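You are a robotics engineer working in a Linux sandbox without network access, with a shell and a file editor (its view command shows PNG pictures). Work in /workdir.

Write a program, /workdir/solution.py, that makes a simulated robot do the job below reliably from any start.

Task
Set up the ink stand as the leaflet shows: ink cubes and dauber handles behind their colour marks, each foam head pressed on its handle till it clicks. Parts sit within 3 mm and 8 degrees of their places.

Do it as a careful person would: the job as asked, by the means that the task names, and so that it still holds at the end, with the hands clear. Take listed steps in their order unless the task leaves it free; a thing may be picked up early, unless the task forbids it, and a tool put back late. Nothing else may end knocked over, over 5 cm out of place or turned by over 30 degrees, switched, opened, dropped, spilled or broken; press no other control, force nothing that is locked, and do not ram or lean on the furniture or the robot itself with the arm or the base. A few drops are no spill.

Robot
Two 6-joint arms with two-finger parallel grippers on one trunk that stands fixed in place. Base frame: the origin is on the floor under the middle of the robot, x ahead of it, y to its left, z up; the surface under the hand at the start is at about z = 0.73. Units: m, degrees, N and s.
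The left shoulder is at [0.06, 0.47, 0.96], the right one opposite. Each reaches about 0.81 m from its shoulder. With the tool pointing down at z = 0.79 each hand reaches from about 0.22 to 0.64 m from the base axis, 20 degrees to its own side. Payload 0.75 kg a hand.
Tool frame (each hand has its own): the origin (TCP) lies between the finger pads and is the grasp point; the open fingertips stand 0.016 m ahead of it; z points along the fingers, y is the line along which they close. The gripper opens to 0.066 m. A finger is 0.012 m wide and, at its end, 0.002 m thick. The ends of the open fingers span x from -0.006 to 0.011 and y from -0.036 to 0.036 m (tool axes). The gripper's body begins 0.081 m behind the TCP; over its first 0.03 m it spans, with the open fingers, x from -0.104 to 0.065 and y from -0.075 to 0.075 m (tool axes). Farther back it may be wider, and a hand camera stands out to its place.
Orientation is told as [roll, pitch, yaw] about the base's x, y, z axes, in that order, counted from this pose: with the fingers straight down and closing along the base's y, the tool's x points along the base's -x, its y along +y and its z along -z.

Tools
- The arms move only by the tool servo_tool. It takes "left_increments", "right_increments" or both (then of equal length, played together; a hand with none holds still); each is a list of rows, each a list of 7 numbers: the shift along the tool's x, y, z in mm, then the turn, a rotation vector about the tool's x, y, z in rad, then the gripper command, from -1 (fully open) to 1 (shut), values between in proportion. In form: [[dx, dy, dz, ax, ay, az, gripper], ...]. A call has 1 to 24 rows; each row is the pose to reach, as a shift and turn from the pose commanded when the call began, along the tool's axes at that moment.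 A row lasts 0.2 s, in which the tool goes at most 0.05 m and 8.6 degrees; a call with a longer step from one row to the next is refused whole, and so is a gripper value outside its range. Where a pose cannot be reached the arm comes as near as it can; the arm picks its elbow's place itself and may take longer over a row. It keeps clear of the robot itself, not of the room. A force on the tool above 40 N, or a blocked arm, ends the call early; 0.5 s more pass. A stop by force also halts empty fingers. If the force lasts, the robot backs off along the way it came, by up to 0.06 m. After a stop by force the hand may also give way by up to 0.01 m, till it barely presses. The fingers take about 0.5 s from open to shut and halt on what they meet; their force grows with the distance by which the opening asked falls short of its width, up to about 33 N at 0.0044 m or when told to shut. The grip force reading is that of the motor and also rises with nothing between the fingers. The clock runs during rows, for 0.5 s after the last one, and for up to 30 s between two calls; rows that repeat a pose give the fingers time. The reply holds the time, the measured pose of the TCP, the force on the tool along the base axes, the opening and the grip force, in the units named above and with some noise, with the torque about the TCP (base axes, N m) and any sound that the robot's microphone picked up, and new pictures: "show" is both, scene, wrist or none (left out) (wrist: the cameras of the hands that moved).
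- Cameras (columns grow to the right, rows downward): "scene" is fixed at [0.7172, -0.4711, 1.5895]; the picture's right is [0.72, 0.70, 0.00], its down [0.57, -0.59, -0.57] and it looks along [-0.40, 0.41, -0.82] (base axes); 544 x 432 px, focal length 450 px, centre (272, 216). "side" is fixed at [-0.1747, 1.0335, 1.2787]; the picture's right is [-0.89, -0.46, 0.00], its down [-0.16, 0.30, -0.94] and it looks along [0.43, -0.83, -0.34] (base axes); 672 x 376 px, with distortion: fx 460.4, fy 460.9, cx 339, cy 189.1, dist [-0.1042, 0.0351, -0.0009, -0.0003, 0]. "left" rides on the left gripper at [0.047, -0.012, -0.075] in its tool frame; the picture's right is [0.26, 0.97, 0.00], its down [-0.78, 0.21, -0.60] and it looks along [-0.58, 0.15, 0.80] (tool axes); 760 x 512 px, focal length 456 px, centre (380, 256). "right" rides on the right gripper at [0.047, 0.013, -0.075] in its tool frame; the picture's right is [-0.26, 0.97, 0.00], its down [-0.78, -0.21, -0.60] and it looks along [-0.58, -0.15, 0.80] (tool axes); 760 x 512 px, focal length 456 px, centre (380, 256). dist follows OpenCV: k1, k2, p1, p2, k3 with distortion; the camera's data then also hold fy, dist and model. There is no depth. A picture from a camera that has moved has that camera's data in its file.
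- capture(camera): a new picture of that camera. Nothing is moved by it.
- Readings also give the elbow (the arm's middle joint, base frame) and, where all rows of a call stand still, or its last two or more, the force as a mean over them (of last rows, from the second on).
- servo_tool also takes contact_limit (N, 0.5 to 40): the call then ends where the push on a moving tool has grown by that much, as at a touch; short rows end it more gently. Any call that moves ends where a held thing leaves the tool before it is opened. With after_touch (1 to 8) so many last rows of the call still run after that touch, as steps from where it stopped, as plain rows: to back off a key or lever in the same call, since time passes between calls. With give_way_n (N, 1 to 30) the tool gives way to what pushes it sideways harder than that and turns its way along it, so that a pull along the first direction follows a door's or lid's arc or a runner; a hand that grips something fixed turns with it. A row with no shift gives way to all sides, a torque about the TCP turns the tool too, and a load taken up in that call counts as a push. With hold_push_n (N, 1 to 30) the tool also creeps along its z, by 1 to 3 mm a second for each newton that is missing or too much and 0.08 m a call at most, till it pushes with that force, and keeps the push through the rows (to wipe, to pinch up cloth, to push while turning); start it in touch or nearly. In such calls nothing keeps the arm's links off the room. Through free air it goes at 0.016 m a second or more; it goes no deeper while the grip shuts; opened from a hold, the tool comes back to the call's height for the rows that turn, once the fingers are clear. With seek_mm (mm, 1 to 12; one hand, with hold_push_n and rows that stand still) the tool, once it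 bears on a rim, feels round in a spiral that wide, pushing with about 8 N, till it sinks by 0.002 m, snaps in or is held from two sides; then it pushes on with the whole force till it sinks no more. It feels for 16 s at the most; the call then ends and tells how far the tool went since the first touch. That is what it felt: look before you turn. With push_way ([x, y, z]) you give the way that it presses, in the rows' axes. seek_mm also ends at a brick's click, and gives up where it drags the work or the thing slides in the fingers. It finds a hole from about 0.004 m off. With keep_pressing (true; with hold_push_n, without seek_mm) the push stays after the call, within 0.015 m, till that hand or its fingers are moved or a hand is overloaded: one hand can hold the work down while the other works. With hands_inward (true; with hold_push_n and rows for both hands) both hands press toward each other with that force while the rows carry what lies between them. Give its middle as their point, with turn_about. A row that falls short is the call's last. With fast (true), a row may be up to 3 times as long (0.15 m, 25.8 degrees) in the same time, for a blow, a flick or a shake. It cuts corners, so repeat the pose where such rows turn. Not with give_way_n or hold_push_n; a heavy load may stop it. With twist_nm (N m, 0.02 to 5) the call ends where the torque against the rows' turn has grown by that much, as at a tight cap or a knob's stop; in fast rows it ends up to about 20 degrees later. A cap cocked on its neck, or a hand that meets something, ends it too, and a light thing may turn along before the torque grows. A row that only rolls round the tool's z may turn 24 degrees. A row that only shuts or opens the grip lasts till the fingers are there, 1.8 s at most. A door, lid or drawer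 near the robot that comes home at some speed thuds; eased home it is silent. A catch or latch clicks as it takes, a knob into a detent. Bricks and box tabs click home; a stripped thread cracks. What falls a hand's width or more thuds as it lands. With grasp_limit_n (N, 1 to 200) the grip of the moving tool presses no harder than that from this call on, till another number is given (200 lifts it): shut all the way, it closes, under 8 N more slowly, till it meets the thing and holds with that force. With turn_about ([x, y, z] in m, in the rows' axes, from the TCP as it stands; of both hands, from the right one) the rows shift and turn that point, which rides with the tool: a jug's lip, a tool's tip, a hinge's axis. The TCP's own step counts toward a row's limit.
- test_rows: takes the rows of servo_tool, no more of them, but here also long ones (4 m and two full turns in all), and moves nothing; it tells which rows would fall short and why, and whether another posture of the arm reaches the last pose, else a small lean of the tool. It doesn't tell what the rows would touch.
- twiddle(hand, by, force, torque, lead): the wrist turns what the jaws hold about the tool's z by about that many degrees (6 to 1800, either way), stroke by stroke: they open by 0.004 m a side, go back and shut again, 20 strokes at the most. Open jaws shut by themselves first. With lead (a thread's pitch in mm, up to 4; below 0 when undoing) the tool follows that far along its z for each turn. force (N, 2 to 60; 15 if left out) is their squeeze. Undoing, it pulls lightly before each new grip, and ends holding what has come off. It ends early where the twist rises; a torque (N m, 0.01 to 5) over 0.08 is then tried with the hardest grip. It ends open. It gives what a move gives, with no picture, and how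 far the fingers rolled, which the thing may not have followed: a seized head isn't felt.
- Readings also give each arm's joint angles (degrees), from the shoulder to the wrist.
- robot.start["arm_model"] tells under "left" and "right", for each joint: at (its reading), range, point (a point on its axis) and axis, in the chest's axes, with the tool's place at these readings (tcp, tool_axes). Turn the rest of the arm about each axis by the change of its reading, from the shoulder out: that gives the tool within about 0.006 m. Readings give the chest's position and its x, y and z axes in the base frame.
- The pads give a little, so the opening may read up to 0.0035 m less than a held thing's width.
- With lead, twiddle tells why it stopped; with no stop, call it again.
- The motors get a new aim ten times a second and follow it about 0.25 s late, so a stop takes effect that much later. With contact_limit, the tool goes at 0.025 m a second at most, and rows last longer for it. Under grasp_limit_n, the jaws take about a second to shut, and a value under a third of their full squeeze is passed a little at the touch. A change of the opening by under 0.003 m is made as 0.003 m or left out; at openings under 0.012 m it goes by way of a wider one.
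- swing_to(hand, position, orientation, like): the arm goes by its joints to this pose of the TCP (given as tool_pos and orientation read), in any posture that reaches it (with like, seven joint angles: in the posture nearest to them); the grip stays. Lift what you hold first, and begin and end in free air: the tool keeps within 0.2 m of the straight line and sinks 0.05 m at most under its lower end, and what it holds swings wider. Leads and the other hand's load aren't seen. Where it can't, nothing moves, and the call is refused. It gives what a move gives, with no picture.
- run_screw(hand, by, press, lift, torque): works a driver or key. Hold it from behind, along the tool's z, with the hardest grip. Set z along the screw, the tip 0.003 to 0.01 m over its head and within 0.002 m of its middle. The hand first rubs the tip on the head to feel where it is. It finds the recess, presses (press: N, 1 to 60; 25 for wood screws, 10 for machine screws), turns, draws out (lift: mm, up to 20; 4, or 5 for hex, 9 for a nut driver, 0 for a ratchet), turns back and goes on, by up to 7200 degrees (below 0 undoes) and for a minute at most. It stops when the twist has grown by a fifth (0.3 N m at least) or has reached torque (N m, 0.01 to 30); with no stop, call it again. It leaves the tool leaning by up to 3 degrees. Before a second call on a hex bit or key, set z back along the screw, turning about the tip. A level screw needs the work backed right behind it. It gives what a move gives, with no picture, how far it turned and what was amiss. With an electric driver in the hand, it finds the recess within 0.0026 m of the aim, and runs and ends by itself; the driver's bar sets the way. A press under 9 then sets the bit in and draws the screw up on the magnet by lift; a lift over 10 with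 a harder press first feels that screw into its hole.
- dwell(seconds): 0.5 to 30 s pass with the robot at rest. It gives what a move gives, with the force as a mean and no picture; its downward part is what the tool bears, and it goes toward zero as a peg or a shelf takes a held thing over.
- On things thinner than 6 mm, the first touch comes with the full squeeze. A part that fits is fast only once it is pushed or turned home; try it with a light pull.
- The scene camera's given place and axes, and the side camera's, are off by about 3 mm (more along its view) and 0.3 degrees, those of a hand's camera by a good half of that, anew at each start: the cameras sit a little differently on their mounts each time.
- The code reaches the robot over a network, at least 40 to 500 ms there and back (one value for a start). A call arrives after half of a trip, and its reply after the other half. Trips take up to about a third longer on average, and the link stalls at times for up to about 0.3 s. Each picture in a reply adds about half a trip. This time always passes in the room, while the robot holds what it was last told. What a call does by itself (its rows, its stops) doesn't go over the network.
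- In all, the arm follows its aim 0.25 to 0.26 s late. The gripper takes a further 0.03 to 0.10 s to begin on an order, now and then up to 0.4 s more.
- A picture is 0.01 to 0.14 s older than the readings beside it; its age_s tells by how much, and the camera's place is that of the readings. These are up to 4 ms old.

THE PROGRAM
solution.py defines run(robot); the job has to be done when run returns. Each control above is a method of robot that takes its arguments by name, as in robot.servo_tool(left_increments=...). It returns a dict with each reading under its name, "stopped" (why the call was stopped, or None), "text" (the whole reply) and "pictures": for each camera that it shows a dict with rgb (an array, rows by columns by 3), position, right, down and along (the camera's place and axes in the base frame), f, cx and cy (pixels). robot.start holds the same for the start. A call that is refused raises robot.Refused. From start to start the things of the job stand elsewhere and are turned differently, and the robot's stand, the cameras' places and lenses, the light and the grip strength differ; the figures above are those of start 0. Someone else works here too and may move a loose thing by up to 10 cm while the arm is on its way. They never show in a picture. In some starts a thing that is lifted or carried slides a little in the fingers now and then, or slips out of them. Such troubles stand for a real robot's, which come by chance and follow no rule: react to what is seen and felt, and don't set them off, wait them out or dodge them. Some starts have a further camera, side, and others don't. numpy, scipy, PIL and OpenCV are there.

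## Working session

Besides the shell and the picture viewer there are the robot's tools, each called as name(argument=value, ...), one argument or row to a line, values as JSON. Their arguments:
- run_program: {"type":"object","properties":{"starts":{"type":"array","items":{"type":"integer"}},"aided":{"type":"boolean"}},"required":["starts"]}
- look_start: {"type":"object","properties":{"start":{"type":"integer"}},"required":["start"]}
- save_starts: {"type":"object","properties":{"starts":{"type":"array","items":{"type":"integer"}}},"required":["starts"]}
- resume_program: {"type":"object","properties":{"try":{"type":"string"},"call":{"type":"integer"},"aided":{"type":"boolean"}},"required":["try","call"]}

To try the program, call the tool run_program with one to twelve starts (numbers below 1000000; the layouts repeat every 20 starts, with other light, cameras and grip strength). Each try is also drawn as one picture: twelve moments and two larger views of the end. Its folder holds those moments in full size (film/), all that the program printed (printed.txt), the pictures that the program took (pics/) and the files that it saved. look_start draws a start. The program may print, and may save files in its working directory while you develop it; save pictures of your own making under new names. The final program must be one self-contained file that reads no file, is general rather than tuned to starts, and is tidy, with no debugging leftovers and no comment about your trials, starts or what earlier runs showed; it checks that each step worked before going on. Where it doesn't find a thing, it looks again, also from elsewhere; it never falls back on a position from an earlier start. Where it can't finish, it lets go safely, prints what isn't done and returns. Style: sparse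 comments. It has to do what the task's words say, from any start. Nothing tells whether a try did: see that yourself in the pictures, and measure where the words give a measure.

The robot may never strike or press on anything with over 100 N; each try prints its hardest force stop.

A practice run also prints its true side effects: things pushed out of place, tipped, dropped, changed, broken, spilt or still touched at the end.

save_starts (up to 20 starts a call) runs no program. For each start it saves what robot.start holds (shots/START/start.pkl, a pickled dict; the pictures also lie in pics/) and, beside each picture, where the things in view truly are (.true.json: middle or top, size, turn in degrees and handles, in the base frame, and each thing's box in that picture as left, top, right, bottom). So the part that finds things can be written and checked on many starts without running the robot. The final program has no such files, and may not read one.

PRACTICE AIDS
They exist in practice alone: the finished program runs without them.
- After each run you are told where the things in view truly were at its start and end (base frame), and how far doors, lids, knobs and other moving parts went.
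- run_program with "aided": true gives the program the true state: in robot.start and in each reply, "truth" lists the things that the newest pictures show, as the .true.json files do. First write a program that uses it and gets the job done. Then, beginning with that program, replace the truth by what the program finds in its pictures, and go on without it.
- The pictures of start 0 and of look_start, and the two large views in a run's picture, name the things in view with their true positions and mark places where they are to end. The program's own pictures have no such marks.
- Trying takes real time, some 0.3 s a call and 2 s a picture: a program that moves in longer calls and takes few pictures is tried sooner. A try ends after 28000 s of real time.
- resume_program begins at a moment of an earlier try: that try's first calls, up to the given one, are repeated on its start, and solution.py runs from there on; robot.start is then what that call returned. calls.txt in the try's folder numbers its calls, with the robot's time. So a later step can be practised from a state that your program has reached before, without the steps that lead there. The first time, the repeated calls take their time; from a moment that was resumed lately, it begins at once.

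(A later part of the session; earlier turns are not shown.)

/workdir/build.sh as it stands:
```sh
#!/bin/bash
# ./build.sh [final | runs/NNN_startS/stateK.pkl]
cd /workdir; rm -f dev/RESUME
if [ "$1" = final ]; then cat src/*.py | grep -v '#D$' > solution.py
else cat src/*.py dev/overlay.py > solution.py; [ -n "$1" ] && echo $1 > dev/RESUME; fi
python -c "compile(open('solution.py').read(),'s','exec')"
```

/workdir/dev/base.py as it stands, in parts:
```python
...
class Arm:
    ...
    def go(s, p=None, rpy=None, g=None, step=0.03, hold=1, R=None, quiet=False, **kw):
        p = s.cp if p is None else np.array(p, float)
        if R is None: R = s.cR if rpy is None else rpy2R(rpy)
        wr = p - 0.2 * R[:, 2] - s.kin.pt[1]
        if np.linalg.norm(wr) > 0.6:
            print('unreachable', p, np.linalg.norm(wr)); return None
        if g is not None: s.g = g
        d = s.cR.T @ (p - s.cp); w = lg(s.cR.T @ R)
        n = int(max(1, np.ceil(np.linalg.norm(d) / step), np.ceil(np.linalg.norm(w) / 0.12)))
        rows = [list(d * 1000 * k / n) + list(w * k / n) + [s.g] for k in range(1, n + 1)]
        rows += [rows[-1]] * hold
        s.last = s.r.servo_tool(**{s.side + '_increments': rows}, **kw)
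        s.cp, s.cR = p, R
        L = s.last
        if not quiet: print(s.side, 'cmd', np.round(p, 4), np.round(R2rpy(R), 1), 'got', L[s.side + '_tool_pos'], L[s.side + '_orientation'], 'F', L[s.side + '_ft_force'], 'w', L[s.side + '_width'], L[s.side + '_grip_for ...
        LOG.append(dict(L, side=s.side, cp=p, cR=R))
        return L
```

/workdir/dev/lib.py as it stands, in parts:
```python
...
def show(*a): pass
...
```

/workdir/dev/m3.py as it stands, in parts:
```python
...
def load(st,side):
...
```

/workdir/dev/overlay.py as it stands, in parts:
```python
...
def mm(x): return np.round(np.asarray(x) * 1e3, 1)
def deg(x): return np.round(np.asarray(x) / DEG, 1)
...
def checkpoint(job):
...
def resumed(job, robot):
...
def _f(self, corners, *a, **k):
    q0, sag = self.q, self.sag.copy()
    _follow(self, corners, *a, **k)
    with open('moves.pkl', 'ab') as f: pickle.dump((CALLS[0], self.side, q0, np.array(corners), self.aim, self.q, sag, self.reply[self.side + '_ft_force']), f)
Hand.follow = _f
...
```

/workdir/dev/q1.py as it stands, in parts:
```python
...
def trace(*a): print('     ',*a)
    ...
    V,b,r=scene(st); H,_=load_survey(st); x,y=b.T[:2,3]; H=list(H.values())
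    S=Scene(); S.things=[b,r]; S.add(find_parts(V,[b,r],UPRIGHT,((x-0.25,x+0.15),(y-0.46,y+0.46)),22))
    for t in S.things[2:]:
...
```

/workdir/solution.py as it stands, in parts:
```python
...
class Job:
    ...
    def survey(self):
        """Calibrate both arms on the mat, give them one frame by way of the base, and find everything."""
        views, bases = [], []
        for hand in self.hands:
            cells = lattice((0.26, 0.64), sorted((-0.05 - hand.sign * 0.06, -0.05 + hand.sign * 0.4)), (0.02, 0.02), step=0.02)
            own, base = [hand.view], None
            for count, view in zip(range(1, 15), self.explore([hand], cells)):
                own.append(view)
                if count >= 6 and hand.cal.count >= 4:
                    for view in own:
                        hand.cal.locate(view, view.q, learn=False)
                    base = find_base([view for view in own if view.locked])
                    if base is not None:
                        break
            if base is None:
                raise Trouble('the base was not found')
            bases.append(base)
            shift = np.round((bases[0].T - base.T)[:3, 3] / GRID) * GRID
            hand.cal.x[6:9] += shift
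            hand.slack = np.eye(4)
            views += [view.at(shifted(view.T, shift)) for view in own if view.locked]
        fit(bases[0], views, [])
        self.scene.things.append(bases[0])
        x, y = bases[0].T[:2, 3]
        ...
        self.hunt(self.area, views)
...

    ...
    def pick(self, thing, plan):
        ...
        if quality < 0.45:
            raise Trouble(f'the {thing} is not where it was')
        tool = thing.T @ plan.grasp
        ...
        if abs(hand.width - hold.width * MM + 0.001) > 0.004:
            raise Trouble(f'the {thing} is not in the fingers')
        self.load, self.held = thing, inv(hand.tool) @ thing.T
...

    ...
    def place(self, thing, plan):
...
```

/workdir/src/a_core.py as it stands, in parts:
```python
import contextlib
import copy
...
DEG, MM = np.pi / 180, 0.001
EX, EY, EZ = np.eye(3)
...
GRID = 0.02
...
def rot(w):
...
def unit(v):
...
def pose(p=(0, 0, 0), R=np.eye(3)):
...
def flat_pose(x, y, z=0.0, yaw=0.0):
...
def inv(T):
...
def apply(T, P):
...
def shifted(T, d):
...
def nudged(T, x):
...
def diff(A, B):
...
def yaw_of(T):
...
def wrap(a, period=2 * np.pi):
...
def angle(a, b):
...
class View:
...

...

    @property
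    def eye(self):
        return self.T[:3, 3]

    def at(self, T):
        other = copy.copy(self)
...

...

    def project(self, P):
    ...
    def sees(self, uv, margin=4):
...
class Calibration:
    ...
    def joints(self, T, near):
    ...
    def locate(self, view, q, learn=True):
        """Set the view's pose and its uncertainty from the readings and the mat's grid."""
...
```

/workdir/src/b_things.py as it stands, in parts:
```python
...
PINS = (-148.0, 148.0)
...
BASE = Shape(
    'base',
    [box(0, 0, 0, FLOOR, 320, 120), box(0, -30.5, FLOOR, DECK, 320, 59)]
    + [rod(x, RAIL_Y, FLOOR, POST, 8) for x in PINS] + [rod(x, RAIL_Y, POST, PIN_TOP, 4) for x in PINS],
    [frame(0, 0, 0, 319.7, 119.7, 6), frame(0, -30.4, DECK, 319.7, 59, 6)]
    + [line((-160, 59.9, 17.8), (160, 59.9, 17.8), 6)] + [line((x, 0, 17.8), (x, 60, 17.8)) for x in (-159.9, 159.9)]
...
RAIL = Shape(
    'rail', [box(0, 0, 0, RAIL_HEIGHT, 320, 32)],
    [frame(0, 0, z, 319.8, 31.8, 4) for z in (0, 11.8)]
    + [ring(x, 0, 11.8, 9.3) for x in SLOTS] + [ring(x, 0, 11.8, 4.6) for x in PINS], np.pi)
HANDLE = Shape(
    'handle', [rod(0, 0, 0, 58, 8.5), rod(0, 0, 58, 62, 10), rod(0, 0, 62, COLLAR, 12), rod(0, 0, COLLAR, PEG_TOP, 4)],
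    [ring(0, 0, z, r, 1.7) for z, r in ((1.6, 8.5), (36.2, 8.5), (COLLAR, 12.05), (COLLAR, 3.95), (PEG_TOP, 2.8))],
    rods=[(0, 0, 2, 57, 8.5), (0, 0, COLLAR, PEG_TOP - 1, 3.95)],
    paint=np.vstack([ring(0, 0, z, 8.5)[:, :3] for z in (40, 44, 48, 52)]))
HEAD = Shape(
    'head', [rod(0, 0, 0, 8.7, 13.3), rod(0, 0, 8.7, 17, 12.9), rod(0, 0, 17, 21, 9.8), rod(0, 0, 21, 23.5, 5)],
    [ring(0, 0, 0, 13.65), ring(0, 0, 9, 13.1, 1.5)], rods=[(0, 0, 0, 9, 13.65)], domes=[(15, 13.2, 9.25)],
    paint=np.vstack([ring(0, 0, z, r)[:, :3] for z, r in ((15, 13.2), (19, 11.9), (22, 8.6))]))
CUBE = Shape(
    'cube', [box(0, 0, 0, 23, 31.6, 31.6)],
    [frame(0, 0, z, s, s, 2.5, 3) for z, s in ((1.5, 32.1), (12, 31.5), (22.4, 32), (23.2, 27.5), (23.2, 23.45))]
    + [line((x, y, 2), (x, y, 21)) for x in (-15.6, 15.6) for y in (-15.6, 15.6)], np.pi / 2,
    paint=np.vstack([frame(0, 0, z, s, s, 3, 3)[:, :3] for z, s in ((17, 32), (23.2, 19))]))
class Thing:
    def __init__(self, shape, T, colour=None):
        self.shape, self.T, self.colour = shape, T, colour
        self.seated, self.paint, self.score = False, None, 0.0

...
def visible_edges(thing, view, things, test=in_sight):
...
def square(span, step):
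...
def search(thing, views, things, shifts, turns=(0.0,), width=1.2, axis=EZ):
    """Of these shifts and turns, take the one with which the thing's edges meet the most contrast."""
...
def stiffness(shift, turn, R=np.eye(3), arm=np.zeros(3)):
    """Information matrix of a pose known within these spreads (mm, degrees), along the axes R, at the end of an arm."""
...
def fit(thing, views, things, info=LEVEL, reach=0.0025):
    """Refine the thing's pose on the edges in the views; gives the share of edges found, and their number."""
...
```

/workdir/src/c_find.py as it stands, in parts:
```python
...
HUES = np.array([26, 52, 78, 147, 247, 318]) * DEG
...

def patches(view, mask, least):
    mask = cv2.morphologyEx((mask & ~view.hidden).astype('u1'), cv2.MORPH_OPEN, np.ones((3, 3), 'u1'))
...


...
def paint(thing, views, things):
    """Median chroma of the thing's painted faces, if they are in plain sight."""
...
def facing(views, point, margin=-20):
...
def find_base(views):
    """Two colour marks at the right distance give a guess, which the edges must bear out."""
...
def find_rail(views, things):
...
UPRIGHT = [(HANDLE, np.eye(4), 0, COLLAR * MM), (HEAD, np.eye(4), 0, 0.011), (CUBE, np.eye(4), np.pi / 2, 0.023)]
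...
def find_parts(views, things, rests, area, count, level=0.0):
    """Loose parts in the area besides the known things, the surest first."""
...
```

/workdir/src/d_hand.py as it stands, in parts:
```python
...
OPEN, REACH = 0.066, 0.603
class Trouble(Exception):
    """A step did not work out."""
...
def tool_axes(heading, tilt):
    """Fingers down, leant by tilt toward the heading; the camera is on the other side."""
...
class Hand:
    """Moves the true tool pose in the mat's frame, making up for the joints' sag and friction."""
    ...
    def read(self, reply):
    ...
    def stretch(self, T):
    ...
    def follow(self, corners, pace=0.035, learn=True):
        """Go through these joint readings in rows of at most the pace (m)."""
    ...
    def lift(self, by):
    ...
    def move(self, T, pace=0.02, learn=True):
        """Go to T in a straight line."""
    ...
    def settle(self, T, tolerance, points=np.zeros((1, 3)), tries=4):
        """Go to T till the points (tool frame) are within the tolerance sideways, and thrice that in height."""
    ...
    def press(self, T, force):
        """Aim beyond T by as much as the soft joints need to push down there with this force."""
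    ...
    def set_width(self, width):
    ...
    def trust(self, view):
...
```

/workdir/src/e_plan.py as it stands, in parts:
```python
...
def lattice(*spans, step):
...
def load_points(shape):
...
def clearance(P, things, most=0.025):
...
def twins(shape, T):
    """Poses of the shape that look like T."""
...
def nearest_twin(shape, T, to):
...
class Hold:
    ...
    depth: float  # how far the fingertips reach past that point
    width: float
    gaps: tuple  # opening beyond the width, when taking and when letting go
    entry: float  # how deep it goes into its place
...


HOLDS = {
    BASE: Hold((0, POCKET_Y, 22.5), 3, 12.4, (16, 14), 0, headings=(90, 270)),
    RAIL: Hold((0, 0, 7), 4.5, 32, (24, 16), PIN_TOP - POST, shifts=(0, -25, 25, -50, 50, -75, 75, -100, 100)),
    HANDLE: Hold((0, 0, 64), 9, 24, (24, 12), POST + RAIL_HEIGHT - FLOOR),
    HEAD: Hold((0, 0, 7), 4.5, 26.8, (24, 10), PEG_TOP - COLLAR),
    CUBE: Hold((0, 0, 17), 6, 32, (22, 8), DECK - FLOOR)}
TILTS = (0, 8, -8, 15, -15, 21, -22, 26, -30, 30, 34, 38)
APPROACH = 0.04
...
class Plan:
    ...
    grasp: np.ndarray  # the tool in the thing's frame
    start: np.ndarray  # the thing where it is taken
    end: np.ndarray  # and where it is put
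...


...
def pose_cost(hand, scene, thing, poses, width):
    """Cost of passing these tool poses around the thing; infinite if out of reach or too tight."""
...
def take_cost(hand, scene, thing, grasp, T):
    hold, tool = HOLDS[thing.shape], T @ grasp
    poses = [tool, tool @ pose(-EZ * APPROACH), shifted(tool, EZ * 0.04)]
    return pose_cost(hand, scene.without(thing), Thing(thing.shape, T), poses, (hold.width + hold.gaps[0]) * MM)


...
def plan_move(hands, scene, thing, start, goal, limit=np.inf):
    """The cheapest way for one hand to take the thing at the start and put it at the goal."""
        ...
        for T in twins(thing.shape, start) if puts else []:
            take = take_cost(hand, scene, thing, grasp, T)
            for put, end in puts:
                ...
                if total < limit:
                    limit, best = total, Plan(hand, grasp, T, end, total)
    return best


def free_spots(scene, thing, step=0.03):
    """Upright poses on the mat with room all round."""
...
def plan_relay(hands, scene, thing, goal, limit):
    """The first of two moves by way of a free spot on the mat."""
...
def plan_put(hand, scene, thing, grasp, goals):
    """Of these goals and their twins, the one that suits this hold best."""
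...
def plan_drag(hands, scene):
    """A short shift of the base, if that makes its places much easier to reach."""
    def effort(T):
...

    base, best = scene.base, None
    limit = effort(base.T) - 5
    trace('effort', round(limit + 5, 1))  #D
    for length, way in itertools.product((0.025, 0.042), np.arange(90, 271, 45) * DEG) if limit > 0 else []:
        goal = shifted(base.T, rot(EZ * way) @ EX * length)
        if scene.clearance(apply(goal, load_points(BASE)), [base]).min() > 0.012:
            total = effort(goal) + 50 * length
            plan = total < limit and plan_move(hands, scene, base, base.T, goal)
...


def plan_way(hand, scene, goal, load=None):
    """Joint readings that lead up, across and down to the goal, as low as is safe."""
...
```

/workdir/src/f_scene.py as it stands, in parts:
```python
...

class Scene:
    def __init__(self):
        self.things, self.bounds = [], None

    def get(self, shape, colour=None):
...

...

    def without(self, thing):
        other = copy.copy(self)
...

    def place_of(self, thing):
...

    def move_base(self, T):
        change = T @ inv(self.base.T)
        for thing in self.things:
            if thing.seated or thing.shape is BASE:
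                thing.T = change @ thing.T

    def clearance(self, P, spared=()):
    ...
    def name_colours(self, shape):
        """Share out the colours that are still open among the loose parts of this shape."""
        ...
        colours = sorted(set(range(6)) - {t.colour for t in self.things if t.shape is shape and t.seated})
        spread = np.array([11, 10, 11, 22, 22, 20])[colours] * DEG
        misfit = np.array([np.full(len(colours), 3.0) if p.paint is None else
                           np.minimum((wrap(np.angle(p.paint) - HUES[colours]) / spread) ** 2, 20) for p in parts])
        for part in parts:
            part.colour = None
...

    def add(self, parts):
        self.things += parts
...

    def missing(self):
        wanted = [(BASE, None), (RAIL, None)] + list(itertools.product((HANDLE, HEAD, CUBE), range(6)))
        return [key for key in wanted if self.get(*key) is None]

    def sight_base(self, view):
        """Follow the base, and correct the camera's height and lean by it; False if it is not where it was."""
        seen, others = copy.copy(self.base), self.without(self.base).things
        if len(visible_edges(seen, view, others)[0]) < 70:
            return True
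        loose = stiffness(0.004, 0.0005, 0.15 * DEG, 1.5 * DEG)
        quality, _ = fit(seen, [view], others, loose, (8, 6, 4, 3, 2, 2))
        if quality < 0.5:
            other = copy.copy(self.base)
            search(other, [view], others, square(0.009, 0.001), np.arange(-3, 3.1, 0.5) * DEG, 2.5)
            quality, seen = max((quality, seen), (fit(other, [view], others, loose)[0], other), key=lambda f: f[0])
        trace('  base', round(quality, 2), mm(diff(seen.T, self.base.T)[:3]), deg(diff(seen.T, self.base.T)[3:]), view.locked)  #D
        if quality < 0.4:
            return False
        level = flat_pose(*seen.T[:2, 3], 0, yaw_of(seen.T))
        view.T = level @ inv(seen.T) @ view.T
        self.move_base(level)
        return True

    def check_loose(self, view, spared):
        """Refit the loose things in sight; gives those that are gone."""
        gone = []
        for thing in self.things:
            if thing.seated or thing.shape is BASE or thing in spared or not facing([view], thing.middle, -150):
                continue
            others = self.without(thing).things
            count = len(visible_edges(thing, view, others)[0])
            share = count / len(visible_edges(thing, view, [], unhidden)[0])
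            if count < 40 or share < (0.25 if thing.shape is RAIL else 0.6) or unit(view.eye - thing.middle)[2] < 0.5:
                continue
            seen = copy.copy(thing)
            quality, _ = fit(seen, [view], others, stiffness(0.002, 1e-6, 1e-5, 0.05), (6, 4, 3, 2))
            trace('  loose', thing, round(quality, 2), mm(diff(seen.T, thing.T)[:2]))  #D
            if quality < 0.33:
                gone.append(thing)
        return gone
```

```bash
cd /workdir && python - <<'EOF'
def sub(path, old, new, count=1):
    s=open(path).read(); assert old in s, (path, old); open(path,'w').write(s.replace(old,new,count))
E='src/e_plan.py'
sub(E,'''    hold, tool = HOLDS[thing.shape], T @ grasp
    poses = [tool, tool @ pose(-EZ * APPROACH), shifted(tool, EZ * 0.04)]
    return pose_cost(hand, scene.without(thing), Thing(thing.shape, T), poses, (hold.width + hold.gaps[0]) * MM)
''','''    """The cost of taking the thing at T, and the opening to do it with."""
    hold, tool, best = HOLDS[thing.shape], T @ grasp, (np.inf, 0)
    poses = [tool, tool @ pose(-EZ * APPROACH), shifted(tool, EZ * 0.04)]
    for share, extra in ((1, 0), (0.6, 1.5), (0.35, 4)):
        if extra < best[0]:
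            width = (hold.width + share * hold.gaps[0]) * MM
            best = min(best, (extra + pose_cost(hand, scene.without(thing), Thing(thing.shape, T), poses, width), width))
    return best
''')
sub(E,"take = take_cost(hand, scene, thing, grasp, T)","take, width = take_cost(hand, scene, thing, grasp, T)")
sub(E,"Plan(hand, grasp, T, end, total)","Plan(hand, grasp, width, T, end, total)")
sub(E,"    start: np.ndarray  # the thing where","    width: float\n    start: np.ndarray  # the thing where")
sub(E,"goal = shifted(base.T, rot(EZ * way) @ EX * length)\n        if scene.clearance(apply(goal, load_points(BASE)), [base]).min() > 0.012:\n            total = effort(goal) + 50 * length",
 "goal = pose(scene.home + rot(EZ * way) @ EX * length, base.T[:3, :3])\n        if scene.clearance(apply(goal, load_points(BASE)), scene.stand).min() > 0.024:\n            total = effort(goal)")
sub(E,"limit = effort(base.T) - 5\n    trace('effort', round(limit + 5, 1))","limit = effort(base.T) - 4\n    trace('effort', round(limit + 4, 1))")

s=open('src/f_scene.py').read()
a=s.index('    def add(self, parts)')
s=s[:a]+'''    def missing(self):
        return [key for key in itertools.chain(*STAGES) if self.get(*key) is None]

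    def find(self, views, area):
        """Add the missing things that these views show, in their places or loose in the area."""
        self.things = [t for t in self.things if t.colour is not None or t.shape in (BASE, RAIL)]
        for shape, colour in self.missing():
            thing = Thing(shape, np.eye(4), colour)
            if self.ready(thing) and self.sight_seated(thing, views):
                self.things.append(thing)
        if self.get(RAIL) is None:
            self.things += filter(None, [find_rail(views, self.things)])
        rests = [rest for rest in UPRIGHT if any(shape is rest[0] for shape, _ in self.missing())]
        self.things += find_parts(views, self.things, rests, area, 8 + len(self.missing()))
        for shape in (HANDLE, HEAD, CUBE):
            self.name_colours(shape)

    def sight_base(self, view):
        """Follow the base, and correct the camera's height and lean by it; False if it is not where it was."""
        seen, others = copy.copy(self.base), self.without(self.base).things
        if len(visible_edges(seen, view, others)[0]) < 70:
            return True
        quality, _ = fit(seen, [view], others, stiffness((0.6, 0.6, 0.4), (0.12, 0.12, 0.15)), 0.002)
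        if quality < 0.66:
            other = copy.copy(self.base)
            search(other, [view], others, square(0.009, 0.001), np.arange(-3, 3.1, 0.5) * DEG, 2.5)
            better, _ = fit(other, [view], others, stiffness((4, 4, 0.4), (0.12, 0.12, 1.5)), 0.002)
            if better > max(quality + 0.1, 0.58):
                quality, seen = better, other
        trace('  base', round(quality, 2), mm(diff(seen.T, self.base.T)[:3]), deg(diff(seen.T, self.base.T)[3:]), view.locked)  #D
        if quality > 0.5:
            level = flat_pose(*seen.T[:2, 3], 0, yaw_of(seen.T))
            view.T = level @ inv(seen.T) @ view.T
            self.move_base(level)
        return quality > 0.38

    def sight_seated(self, thing, views):
        """Whether the views show the thing in its place; if so, it is noted there."""
        goal = nearest_twin(thing.shape, self.place_of(thing), thing.T)
        seen, others = Thing(thing.shape, goal), self.without(thing).things
        views = facing(views, seen.middle, -150)
        quality, count = fit(seen, views, others, stiffness(1.5, (1, 1, 1 if thing.shape.period else 0)), 0.003)
        off, tint = diff(seen.T, goal), None if thing.shape is RAIL else paint(seen, views, others)
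        trace('seated', thing, round(quality, 2), count, mm(off[:3]), deg(off[3:]), None if tint is None else (int(np.angle(tint) / DEG % 360), round(abs(tint), 2)))  #D
        if (quality < 0.42 or count < 20 or norm(off[:2]) > 0.0028 or norm(off[3:]) > 5 * DEG
                or abs(off[2]) > (0.0045 if thing.shape is HEAD else 0.0022)
                or tint is not None and (abs(tint) < 0.12 or hue_misfit(tint, thing.colour) > 6)):
            return False
        thing.T, thing.seated, thing.proud = shifted(goal, off[:3] * (0.7, 0.7, 0)), True, off[2]
        return True

    def revise(self, view, spared=()):
        """Forget the things that should be plain in the view and are not; gives where they were."""
        gone = []
        for thing in self.things:
            if thing.shape is BASE or thing in spared or not facing([view], thing.middle, -150):
                continue
            others = self.without(thing).things
            count = len(visible_edges(thing, view, others)[0])
            share = count / max(len(visible_edges(thing, view, others if thing.seated else [], unhidden)[0]), 1)
            if count < 40 or share < (0.25 if thing.shape is RAIL else 0.6) or unit(view.eye - thing.middle)[2] < 0.5:
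                continue
            seen = copy.copy(thing)
            quality, _ = fit(seen, [view], others, stiffness((2, 2, 0), (0, 0, 3)), 0.003)
            if quality < 0.45: trace('  doubt', thing, round(quality, 2), count, mm(diff(seen.T, thing.T)[:2]))  #D
            if quality < 0.3:
                gone.append(thing)
        for thing in gone:
            self.forget(thing)
        return gone

    def forget(self, thing):
        self.things = self.without(thing).things
        self.clues.append(thing.middle)
'''
s=s.replace('''class Scene:
    def __init__(self):
        self.things, self.bounds = [], None
''','''STAGES = [[(RAIL, None)]] + [[(shape, colour) for colour in range(6)] for shape in (HANDLE, HEAD, CUBE)]


class Scene:
    def __init__(self):
        self.things, self.clues = [], []
        self.bounds = self.home = None
''')
s=s.replace('''    def without(self, thing):''','''    @property
    def stand(self):
        return [t for t in self.things if t.seated or t.shape is BASE]

    def without(self, thing):''')
s=s.replace('''    def move_base(self, T):
        change = T @ inv(self.base.T)
        for thing in self.things:
            if thing.seated or thing.shape is BASE:
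                thing.T = change @ thing.T
''','''    def taker(self, thing):
        """The part that the thing goes into or onto."""
        return {HANDLE: self.get(RAIL), HEAD: self.get(HANDLE, thing.colour)}.get(thing.shape, self.base)

    def ready(self, thing):
        return self.taker(thing) in self.stand

    def move_base(self, T):
        change = T @ inv(self.base.T)
        for thing in self.stand:
            thing.T = change @ thing.T
''')
s=s.replace('''        spread = np.array([11, 10, 11, 22, 22, 20])[colours] * DEG
        misfit = np.array([np.full(len(colours), 3.0) if p.paint is None else
                           np.minimum((wrap(np.angle(p.paint) - HUES[colours]) / spread) ** 2, 20) for p in parts])
''','''        misfit = np.array([[3 if p.paint is None else min(hue_misfit(p.paint, k), 20) for k in colours] for p in parts])
''')
open('src/f_scene.py','w').write(s)
sub('src/c_find.py','''def patches(''','''def hue_misfit(c, colour):
    return (wrap(np.angle(c) - HUES[colour]) / HUE_SPREADS[colour]) ** 2


def patches(''')
sub('src/c_find.py',"VIVID = ","HUE_SPREADS = np.array([11, 10, 11, 22, 22, 20]) * DEG\nVIVID = ")
sub('src/b_things.py',"self.seated, self.paint, self.score = False, None, 0.0","self.seated, self.paint, self.score, self.proud = False, None, 0.0, 0.0")
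EOF
sed -i 's/^import contextlib$/import collections\nimport contextlib/' src/a_core.py
cat > src/g_job.py <<'EOF'


# ---------------------------------------------------------------- the job

class Job:
    def __init__(self, robot):
        self.hands = [Hand(robot, side) for side in ('left', 'right')]
        self.scene, self.area = Scene(), None
        self.hand = self.load = self.held = None  # the hand at work, what it holds, and that in its tool frame
        self.pressed, self.tries = set(), collections.Counter()

    # ---- moving and looking

    def park(self, hand):
        goal = pose((0.3, hand.sign * 0.44, 0.27), tool_axes(-hand.sign * 10 * DEG, 0))
        hand.follow(plan_way(hand, self.scene, goal))

    def use(self, hand):
        for other in self.hands:
            if other is not hand and self.hand in (None, other):
                self.park(other)
        self.hand = hand

    def travel(self, goal):
        self.carry()
        self.hand.follow(plan_way(self.hand, self.scene, goal, self.load), 0.025 if self.load else 0.04)

    def carry(self):
        if self.load:
            self.load.T = self.hand.tool @ self.held

    def look(self):
        view = self.hand.look()
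        self.carry()
        view.sound = self.scene.base is None or self.scene.sight_base(view)
        self.hand.trust(view)
        self.carry()
        return view

    def explore(self, hands, cells, views, steepest=1.0):
        """One more picture of the cells, from where the views so far show them least."""
        def covered(view):
            slope = unit(view.eye - cells)[:, 2]
            return view.sees(view.project(cells), 25) * np.clip(4 * slope - 2.4, 0, 1) * (slope <= steepest)

        need, options = np.prod([np.ones(len(cells))] + [1 - 0.7 * covered(view) for view in views], 0), []
        for hand in hands:
            mount = hand.cal.mount()
            for x, y, heading, tilt in itertools.product(np.arange(0.28, 0.53, 0.06), np.arange(-0.06, 0.45, 0.06),
                                                         (-75, -40, -5, 30), (-18, 3, 20)):
                T = pose((x, hand.sign * y, 0.21), tool_axes(hand.sign * heading * DEG, tilt * DEG))
                if hand.stretch(T) < REACH - 0.012:
                    view = hand.view.at(T @ mount)
                    fresh = np.clip(min([norm(view.eye - v.eye) for v in views] + [1]) / 0.08, 0.01, 1)
                    options.append((covered(view) @ need * fresh * (1.5 if hand is self.hand else 1), hand, T))
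        hand, T = next((hand, T) for _, hand, T in sorted(options, key=lambda o: -o[0]) if hand.joints(T) is not None)
        self.use(hand)
        self.travel(T)
        return self.look()

    def survey(self):
        """Calibrate both arms on the mat, give them one frame by way of the base, and find everything."""
        views, bases = [], []
        for hand in self.hands:
            side = sorted((-0.05 - hand.sign * 0.06, -0.05 + hand.sign * 0.4))
            cells, own, base = lattice((0.26, 0.64), side, (0.02, 0.02), step=0.02), [], None
            while base is None:
                if len(own) == 16:
                    raise Trouble('the base was not found')
                own.append(self.explore([hand], cells, own))
                if len(own) >= 6 and hand.cal.count >= 4:
                    for view in own:
                        hand.cal.locate(view, view.q, learn=False)
                    base = find_base([view for view in own if view.locked])
            bases.append(base)
            shift = np.round((bases[0].T - base.T)[:3, 3] / GRID) * GRID
            hand.cal.x[6:9] += shift
            hand.slack = np.eye(4)
            views += [view.at(shifted(view.T, shift)) for view in own if view.locked]
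        fit(bases[0], views, [])
        self.scene.things.append(bases[0])
        x, y, _ = self.scene.home = bases[0].T[:3, 3]
        self.area = np.array([(max(x - 0.27, 0.2), x + 0.17), (y - 0.5, y + 0.5)])
        self.scene.find(views, self.area)
        self.hunt(self.area, views, 12)
        corners = np.vstack([thing.corners[:, :2] for thing in self.scene.things])
        self.scene.bounds = corners.min(0), corners.max(0)
        trace('survey', ' '.join(f'{t}:{t.T[0, 3] * 1e3:.0f},{t.T[1, 3] * 1e3:.0f}' for t in self.scene.things))  #D

    def wanted(self):
        return [key for key in self.scene.missing() if self.tries[key] < TRIES]

    def hunt(self, area, views, most):
        """Take further pictures of the area till nothing is missing."""
        for k in range(most):
            if not self.wanted():
                return
            trace('missing', [(s.name, c) for s, c in self.scene.missing()])  #D
            unnamed = [t.middle for t in self.scene.things if t.colour is None and t.shape not in (BASE, RAIL)]
            cells = (np.array(unnamed), views, 0.9) if unnamed and k % 3 < 2 else (self.cells(area), views)
            views.append(self.explore(self.free_hands(), *cells))
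            self.scene.find(views, area)
            show(views[-1], self.scene.things)  #D

    def cells(self, area):
        return lattice(*area, (0.02, 0.02), step=0.02)

    def free_hands(self):
        return [self.hand] if self.load else self.hands

    def around(self, points, span):
        low, high = np.min(points, 0)[:2] - span, np.max(points, 0)[:2] + span
        return np.clip(np.c_[low, high], self.area[:, :1], self.area[:, 1:])

    def review(self):
        """Bring the scene up to date about the spots where something went wrong."""
        scene, views = self.scene, []
        for _ in range(2):
            views.append(self.explore(self.free_hands(), self.cells(self.around(scene.clues, 0.08)), views))
        if not all(view.sound for view in views):
            self.refind_base(views)
        for view in views:
            scene.revise(view, [self.load])
        area = self.around(scene.clues, 0.135)
        scene.find(views, area)
        show(views[-1], scene.things)  #D
        self.hunt(area, views, 4)
        self.hunt(self.area, views, 10)
        scene.clues.clear()
        for key in self.wanted():
            self.tries[key] += TRIES // 2

    def refind_base(self, views):
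        for _ in range(6):
            views.append(self.explore(self.free_hands(), self.cells(self.around(self.scene.base.corners, 0.03)), views))
            base = find_base([view for view in views if view.locked])
            if base is not None:
                trace('base found again', mm(diff(base.T, self.scene.base.T)[:3]), deg(diff(base.T, self.scene.base.T)[5]))  #D
                return self.scene.move_base(base.T)
        raise Trouble('the base was not found')

    # ---- handling

    def holding(self, thing):
        return abs(self.hand.width - HOLDS[thing.shape].width * MM + 0.001) < 0.004

    def pick(self, thing, plan):
        hand, hold, scene = plan.hand, HOLDS[thing.shape], self.scene
        trace('PLAN', thing, hand, round(plan.cost, 2), 'tilt', deg(np.arcsin(plan.grasp[0, 2])), mm(plan.grasp[:3, 3]), mm(plan.width), 'to', mm(plan.end[:3, 3]))  #D
        self.use(hand)
        hand.set_width(plan.width)
        twin, before = inv(thing.T) @ plan.start, plan.start @ plan.grasp @ pose(-EZ * APPROACH)
        self.travel(before)
        view = self.look()
        if thing.shape is not BASE:
            self.sight_target(thing, view)
        if scene.revise(view, [thing]) or norm(diff(thing.T @ twin, plan.start) * (1, 1, 1, 0.05, 0.05, 0.05)) > 0.006:
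            raise Trouble('something has been moved')
        thing.T = thing.T @ twin
        tool = thing.T @ plan.grasp
        hand.settle(tool @ pose(-EZ * 0.018), 0.0025, tries=3)
        hand.settle(shifted(tool, EZ * 0.003), 0.0015, tries=2)
        hand.settle(tool, 0.0009, tries=3)
        hand.set_width(0)
        trace('shut', hand.width, hand.reply[hand.side + '_grip_force'])  #D
        if not self.holding(thing):
            scene.clues.append(thing.middle)
            raise Trouble(f'the {thing} is not in the fingers')
        held = inv(hand.tool) @ thing.T
        self.load, self.held = thing, shifted(held, -EY * apply(held, MM * np.array(hold.point))[1])

    def sight_target(self, thing, view):
        others, best = self.scene.without(thing).things, (0, None)
        loose = stiffness((3, 3, 0), (0, 0, 6 if thing.shape.period else 0))
        for span in (0.002, 0.014):
            seen = copy.copy(thing)
            search(seen, [view], others, square(span, 0.001), width=2)
            quality, count = fit(seen, [view], others, loose)
            best = max(best, (quality, seen.T), key=lambda b: b[0])
            trace('target', thing, round(quality, 2), count, mm(diff(seen.T, thing.T)[:3]), view.locked)  #D
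            if quality > 0.58:
                break
        show(view, self.scene.things)  #D
        if best[0] < 0.45:
            self.scene.forget(thing)
            raise Trouble(f'the {thing} is not where it was')
        thing.T = best[1]

    def sight_load(self, view):
        """Measure how the load sits in the fingers; it may have slid or turned between them."""
        thing, tool, best = self.load, self.hand.tool, (0, None)
        others, axes = self.scene.without(thing).things, tool[:3, :3]
        for far in (False, True):
            seen = copy.copy(thing)
            if far:
                turns = np.arange(-24, 25, 3) * DEG if thing.shape is not RAIL else np.arange(-12, 13, 1) * DEG
                search(seen, [view], others, square(0.016, 0.00125)[:, [0, 2, 1]] @ axes.T, turns, 3, axes[:, 1])
            loose = stiffness((1.5, 0.6, 1.5), (0.8, 1.5, 0.8 + 1.2 * bool(thing.shape.period)), axes, (tool - seen.T)[:3, 3])
            quality, count = fit(seen, [view], others, loose, 0.003)
            best = max(best, (quality - 0.08 * far, seen.T), key=lambda b: b[0])
            trace('load', thing, round(quality, 2), count, mm(diff(seen.T, thing.T)[:3] @ axes), deg(diff(seen.T, thing.T)[3:] @ axes), mm(apply(inv(tool) @ seen.T, MM * np.array(HOLDS[thing.shape].point))))  #D
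            if quality > 0.6:
                break
        if best[0] < 0.35 or not self.holding(thing):
            show(view, self.scene.things)  #D
            raise Trouble(f'the {thing} has slipped')
        thing.T, self.held = best[1], inv(tool) @ best[1]

    def sight_place(self, view):
        """Where the load has to go, by the part that takes it."""
        scene, thing = self.scene, self.load
        taker, goal = scene.taker(thing), scene.place_of(thing)
        if not view.sound:
            raise Trouble('the base is not where it was')
        if taker is scene.base:
            return goal
        home = nearest_twin(taker.shape, scene.place_of(taker), taker.T)
        seen = Thing(taker.shape, shifted(home, 0.5 * (taker.T - home)[:3, 3]))
        quality, count = fit(seen, [view], scene.without(taker).things, stiffness((0.6, 0.6, 0), (0, 0, 0.2 * (taker.shape is RAIL))), 0.002)
        trace('taker', taker, round(quality, 2), count, mm(diff(seen.T, home)[:3]), deg(diff(seen.T, home)[5]))  #D
        if count > 25 and quality < 0.25:
            raise Trouble(f'the {taker} is not where it was')
        return seen.T @ inv(home) @ goal

    def over(self, goal, height):
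        """The tool pose that has the load this high over the goal, leant a little at the end of the reach."""
        T = shifted(goal, EZ * height)
        lean = np.r_[0, 0, 0, unit(np.cross(EZ, self.hand.shoulder - T[:3, 3])) * 0.25 * DEG]
        for _ in range(10):
            if self.hand.stretch(T @ inv(self.held)) > REACH - 0.003:
                T = nudged(T, lean)
        return T @ inv(self.held)

    def suiting(self, goals):
        goal = plan_put(self.hand, self.scene, self.load, inv(self.held), goals)
        if goal is None:
            raise Trouble(f'the {self.load} cannot be put there as it is held')
        return goal

    def insert(self, goal):
        """Put the load into its place."""
        hand, thing = self.hand, self.load
        rim = HOLDS[thing.shape].entry * MM
        self.travel(self.over(goal, rim + 0.013))
        for _ in range(5):
            before, view = self.held, self.look()
            self.sight_load(view)
            goal = nearest_twin(thing.shape, self.sight_place(view), goal)
            show(view, self.scene.things)  #D
            if norm(diff(self.held, before) * (1, 1, 1, 0.07, 0.07, 0.07)) > 0.004:
                goal = self.suiting([goal])
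                self.travel(self.over(goal, rim + 0.013))
                continue
            tips = apply(self.held, MM * np.outer(PINS if thing.shape is RAIL else [0], EX))
            hand.settle(self.over(goal, rim + 0.006), 0.0014, tips)
            hand.settle(self.over(goal, rim + 0.002), 0.0008, tips)
            hand.clicked = False
            with contextlib.suppress(Stopped):
                self.lower(goal, rim)
                if thing.shape is HEAD:
                    self.push(self.over(goal, 0.002), (6, 10, 14))
            view = self.look()
            self.sight_load(view)
            off = diff(thing.T, goal)
            trace('in?', mm(off[:3]), deg(off[3:]), hand.clicked)  #D
            show(view, self.scene.things)  #D
            if thing.shape is HEAD and hand.clicked:
                self.pressed.add(thing.colour)
                return
            if off[2] < {HEAD: 0.0042, CUBE: 0.0035}.get(thing.shape, 0.005) and norm(off[:2]) < 0.0025:
                return
            hand.lift(rim + 0.011 - off[2])
        raise Trouble(f'the {thing} does not go in')

    def lower(self, goal, rim):
        for depth in [d for d in (0.001, 0.004, 0.009, 0.019) if d < rim - 0.001] + [rim]:
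            self.hand.move(self.over(goal, rim - depth), learn=False)
            self.carry()
            trace('  lower', mm(depth), mm((self.load.T - goal)[:3, 3]), np.round(self.hand.reply[self.hand.side + '_ft_force']))  #D
            if (self.load.T - goal)[2, 3] > rim - depth + 0.005:
                return

    def push(self, T, forces):
        """Press down at T harder and harder, till it clicks or the hand slides off."""
        hand = self.hand
        for force in forces:
            heard = hand.clicked
            hand.press(T, force)
            off = (hand.tool - T)[:3, 3]
            trace('  press', force, mm(off), np.round(hand.reply[hand.side + '_ft_force']), hand.clicked)  #D
            if heard or norm(off[:2]) > 0.005 or off[2] < -0.006:
                break
        hand.press(hand.tool, 0)

    def release(self):
        """Let go, draw back and look."""
        thing, hand = self.load, self.hand
        self.carry()
        self.load = None
        hand.set_width(hand.width + HOLDS[thing.shape].gaps[1] * MM)
        hand.lift(thing.corners[:, 2].max() + 0.03 - hand.tool[2, 3])
        return self.look()

    def put_down(self, spot):
        """Stand the load on the mat."""
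        hand, thing = self.hand, self.load
        self.travel(self.over(spot, 0.012))
        self.sight_load(self.look())
        hand.settle(self.over(spot, 0.005), 0.002, self.held[None, :3, 3], 2)
        for height in (0, -0.001, -0.003):
            hand.move(self.over(spot, height), learn=False)
            self.carry()
            if thing.T[2, 3] < 0.0012:
                break
        self.held = inv(hand.tool) @ flat_pose(*thing.T[:2, 3], 0, yaw_of(thing.T))
        self.sight_target(thing, self.release())

    def drag(self):
        """Draw the base a little nearer where its places are hard to reach."""
        plan, base = plan_drag(self.hands, self.scene), self.scene.base
        if plan is not None:
            self.pick(base, plan)
            self.load = None
            start = self.hand.tool
            self.hand.move(shifted(start, (plan.end - base.T)[:3, 3]), 0.005, learn=False)
            moved = self.hand.tool @ self.held
            self.scene.move_base(flat_pose(*moved[:2, 3], 0, yaw_of(moved)))
            trace('dragged', mm(diff(moved, plan.end)[:3]), deg(diff(moved, plan.end)[3:]))  #D
            self.hand.set_width(plan.width)
            self.hand.lift(0.06)
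            view = self.look()
            show(view, self.scene.things)  #D
            if not view.sound:
                raise Trouble('the base is not where it should be')

    def press_head(self, head):
        """Press a head that sits on its peg home with the shut fingertips."""
        options = []
        for hand, tilt, T in itertools.product(self.hands, TILTS, twins(HEAD, head.T)):
            grasp = pose(EZ * 0.024, tool_axes(0, tilt * DEG)) @ pose(-MM * np.array([3 + np.clip(0.6 * tilt, -5, 5), 0, 16]))
            poses = [T @ grasp, shifted(T @ grasp, EZ * 0.02)]
            cost = (tilt / 20) ** 2 + (hand is not self.hand) + norm(diff(poses[0], hand.tool)[3:]) ** 2 / 6
            options.append((cost + pose_cost(hand, self.scene.without(head), head, poses, 0.0), hand, inv(head.T) @ poses[0]))
        cost, hand, grasp = min(options, key=lambda o: o[0])
        if cost == np.inf:
            raise Trouble(f'the {head} cannot be pressed')
        self.use(hand)
        self.travel(shifted(head.T @ grasp, EZ * 0.018))
        self.check_seated(head, self.look())
        T = shifted(head.T @ grasp, EZ * head.proud)
        hand.set_width(0)
        hand.settle(shifted(T, EZ * 0.004), 0.0012)
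        hand.clicked = False
        with contextlib.suppress(Stopped):
            self.push(T, (6, 12, 17, 22, 26, 30, 34))
        hand.lift(0.022)
        hand.set_width(0.04)
        self.check_seated(head, self.look())
        if hand.clicked or head.proud < 0.0008:
            self.pressed.add(head.colour)

    def check_seated(self, thing, view):
        seated = self.scene.sight_seated(thing, [view])
        show(view, self.scene.things)  #D
        if not seated:
            self.scene.forget(thing)
            raise Trouble(f'the {thing} is not seen in its place')

    def install(self, thing):
        """Put the thing in its place, or else where the next move can."""
        scene, goal = self.scene, self.scene.place_of(thing)
        if not thing.seated:
            plan, relay = plan_move(self.hands, scene, thing, thing.T, goal), None
            if plan is None or plan.cost > 6:
                relay = plan_relay(self.hands, scene, thing, goal, plan.cost - 2 if plan else np.inf)
            if not (plan or relay):
                return
            self.pick(thing, relay or plan)
            if relay:
                return self.put_down(relay.end)
            self.insert(plan.end)
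            self.check_seated(thing, self.release())
        if thing.shape is HEAD and thing.colour not in self.pressed:
            self.press_head(thing)

    def recover(self):
        """Get the hand free and the scene up to date."""
        hand, scene = self.hand, self.scene
        scene.clues.append(hand.tool[:3, 3])
        if self.load and not self.holding(self.load):
            self.carry()
            scene.forget(self.load)
            self.load = None
        if not self.load:
            hand.set_width(max(hand.width + 0.006, 0.034))
        hand.lift(0.05)
        self.review()
        if self.load:
            spots = sorted(free_spots(scene, self.load), key=lambda T: norm((T - hand.tool)[:2, 3]))
            self.put_down(self.suiting(spots[:40]))

    def attempt(self, step, *args):
        try:
            return step(*args)
        except Trouble as trouble:
            print(trouble)
            trace('TROUBLE', trouble)  #D
        for _ in range(3):
            try:
                return self.recover()
            except Trouble as trouble:
                print(trouble)
                trace('TROUBLE', trouble)  #D
        raise Trouble('the hand could not be freed')

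    # ---- the order of work

    def done(self, key):
        thing = self.scene.get(*key)
        return thing is not None and thing.seated and (thing.shape is not HEAD or thing.colour in self.pressed)

    def next_step(self):
        for stage in STAGES:
            keys = [key for key in stage if not self.done(key) and self.tries[key] < TRIES
                    and self.scene.ready(Thing(key[0], None, key[1]))]
            if keys:
                return min(keys, key=lambda key: self.tries[key])
        return None

    def inspect(self):
        """Look the whole stand over, and take up again whatever is not in its place."""
        scene, views = self.scene, []
        parts = [thing for thing in scene.things if thing.seated]
        for _ in range(4 if parts else 0):
            views.append(self.explore(self.hands, np.array([thing.middle for thing in parts]), views, 0.93))
            show(views[-1], scene.things)  #D
        for thing in parts:
            if not scene.sight_seated(thing, views):
                scene.forget(thing)
                self.tries[thing.shape, thing.colour] += 1
        if scene.clues:
            raise Trouble('not everything is seen in its place')

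    def work(self):
        if self.scene.base is None:
            self.survey()
        for _ in range(3):
            while key := self.next_step():
                checkpoint(self)  #D
                if key[0] in (RAIL, HANDLE) and not any(self.tries[other] for other in STAGES[key[0] is HANDLE]):
                    self.attempt(self.drag)
                self.tries[key] += 1
                thing = self.scene.get(*key)
                self.attempt(self.install, thing) if thing else self.attempt(self.recover)
            self.attempt(self.inspect)
            if not self.next_step():
                break

    def finish(self):
        if self.load:
            with contextlib.suppress(Trouble):
                self.release()
        for hand in self.hands:
            with contextlib.suppress(Trouble):
                self.park(hand)
        undone = [str(Thing(shape, None, colour)) for shape, colour in itertools.chain(*STAGES) if not self.done((shape, colour))]
        print('Not done: ' + ', '.join(undone) if undone else 'The ink stand is set up.')


TRIES = 8


def run(robot):
    job = Job(robot)
    job = resumed(job, robot)  #D
    try:
        job.work()
    except Trouble as trouble:
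        print('Giving up:', trouble)
    job.finish()
EOF
sed -i 's/S.add(find_parts(V,\[b,r\],UPRIGHT,((x-0.25,x+0.15),(y-0.46,y+0.46)),22))/S.home=b.T[:3,3]; S.find(V,((x-0.25,x+0.15),(y-0.46,y+0.46)))/' dev/q1.py; python dev/q1.py 1 0; ./build.sh
```

```text
      seated red cube 0.16 1002 [-2.   1.5  1.2] [-0.1 -0.6 -0.4] (63, 0.51)
      seated orange cube 0.13 977 [-1.5  0.9  0.1] [ 0.5 -0.5 -0.1] (64, 0.48)
      seated yellow cube 0.13 786 [-1.8 -0.3  0.2] [-0.4 -0.4 -0. ] (63, 0.48)
      seated green cube 0.16 511 [-2.  -1.3  0.9] [ 0.6 -0.3  0.1] (66, 0.46)
      seated blue cube 0.15 624 [ 0.7  1.1 -1.3] [ 0.7  0.1 -0.9] (63, 0.49)
      seated purple cube 0.22 583 [-1.8 -1.4 -0.2] [-0.6  0.1 -0. ] (63, 0.51)
      effort 58.2
1 33s 0s r4.5/t21/90>89/s-102 -- [l1.2/t21/-37>-50@458,3]r4.0/t38/49>49 r3.0/t34/59>49 r1.8/t21/8>29 r1.2/t21/23>49 r0.7/t15/26>49 -- [l0.0/t0/-44>-50@432,62]r4.3/t38/49>29 [l0.0/t0/-34>-30@432,62]r2.8/t30/49>29 r1.9/t21/59>29 r1.5/t15/68>29 r0.9/t15/19>9 -- [l0.7/t15/6>0@432,33]r4.7/t30/0>0 [l0.2/t0/-5>0@432,33]r3.1/t21/0>0 r1.7/t8/7>0 r1.6/t8/-12>0 r1.5/t0/-18>0
      seated red cube 0.27 604 [-0.4 -1.3  0.7] [0.3 0.2 0.6] (63, 0.54)
      seated orange cube 0.26 763 [-0.3  1.  -2.3] [0.6 0.5 0. ] (64, 0.55)
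      seated yellow cube 0.23 849 [-0.1  1.5 -1.8] [-0.   0.2 -0.5] (64, 0.57)
      seated green cube 0.2 879 [-0.6 -0.6 -0.6] [-0.8  1.4  0.2] (64, 0.56)
      seated blue cube 0.19 930 [-0.1  1.2 -0.1] [-0.6  0.3 -1.5] (64, 0.57)
      seated purple cube 0.2 970 [ 0.2 -1.3 -1.5] [ 0.4 -0.2  0.1] (64, 0.58)
      effort 0
0 3s 1s r1.4/t15/66>89/s-26 l0.2/t8/-33>-30 l0.7/t15/-40>-70 l1.4/t21/-58>-70 r0.7/t15/20>49 r0.2/t8/35>49 r0.1/t0/33>49 l0.5/t8/-67>-50 l1.0/t15/-33>-70 l2.2/t21/17>-70 r1.0/t15/59>49 r0.5/t8/51>49 r0.3/t0/39>49 l1.4/t0/6>0 l1.6/t0/6>0 l1.9/t8/-5>0 r1.6/t0/8>0 r1.7/t8/-13>0 r1.4/t0/-5>0
```

```bash
cd /workdir && python - <<'EOF'
def sub(path, old, new, count=1):
    s=open(path).read(); assert old in s, (path, old); open(path,'w').write(s.replace(old,new,count))
sub('src/e_plan.py',"        if scene.clearance(apply(goal, load_points(BASE)), scene.stand).min() > 0.024:\n",
"""        W = apply(goal, load_points(BASE))
        if scene.clearance(W, scene.stand).min() > 0.01 and clearance(W, rails, 0.04).min() > 0.028:
""")
sub('src/e_plan.py',"    base, best = scene.base, None\n","    base, best = scene.base, None\n    rails = [t for t in scene.things if t.shape is RAIL and not t.seated]\n")
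sub('src/f_scene.py',"        trace('seated', thing,","        if quality > 0.3 or len(views) < 2: trace('seated', thing,")
EOF
python dev/q1.py 1; ./build.sh
```

```text
      effort 58.2
        drag 25.0 135.0 25.3 0.7
        drag 25.0 180.0 8.7 0.7
1 21s drag [-25.   0.]r0.7/t0/0>0 1s r2.6/t21/90>89/s-52 l4.0/t38/-48>-50 [l1.2/t21/-37>-50@458,3]r3.0/t34/49>49 r2.8/t30/59>49 r1.2/t21/28>49 r0.6/t15/23>49 r0.2/t8/26>49 l4.3/t38/-36>-50 [l0.0/t0/-44>-50@432,62]r3.1/t30/49>29 [l0.0/t0/-34>-30@432,62]r2.1/t21/49>29 r1.5/t15/59>49 r1.1/t15/68>49 r0.5/t8/39>49 l5.5/t38/6>0 [l0.7/t15/6>0@432,33]r3.9/t26/0>0 [l0.5/t8/-95>-90@432,3]r2.3/t15/0>0 r1.6/t8/7>0 r1.6/t8/-12>0 r1.5/t0/-18>0
```

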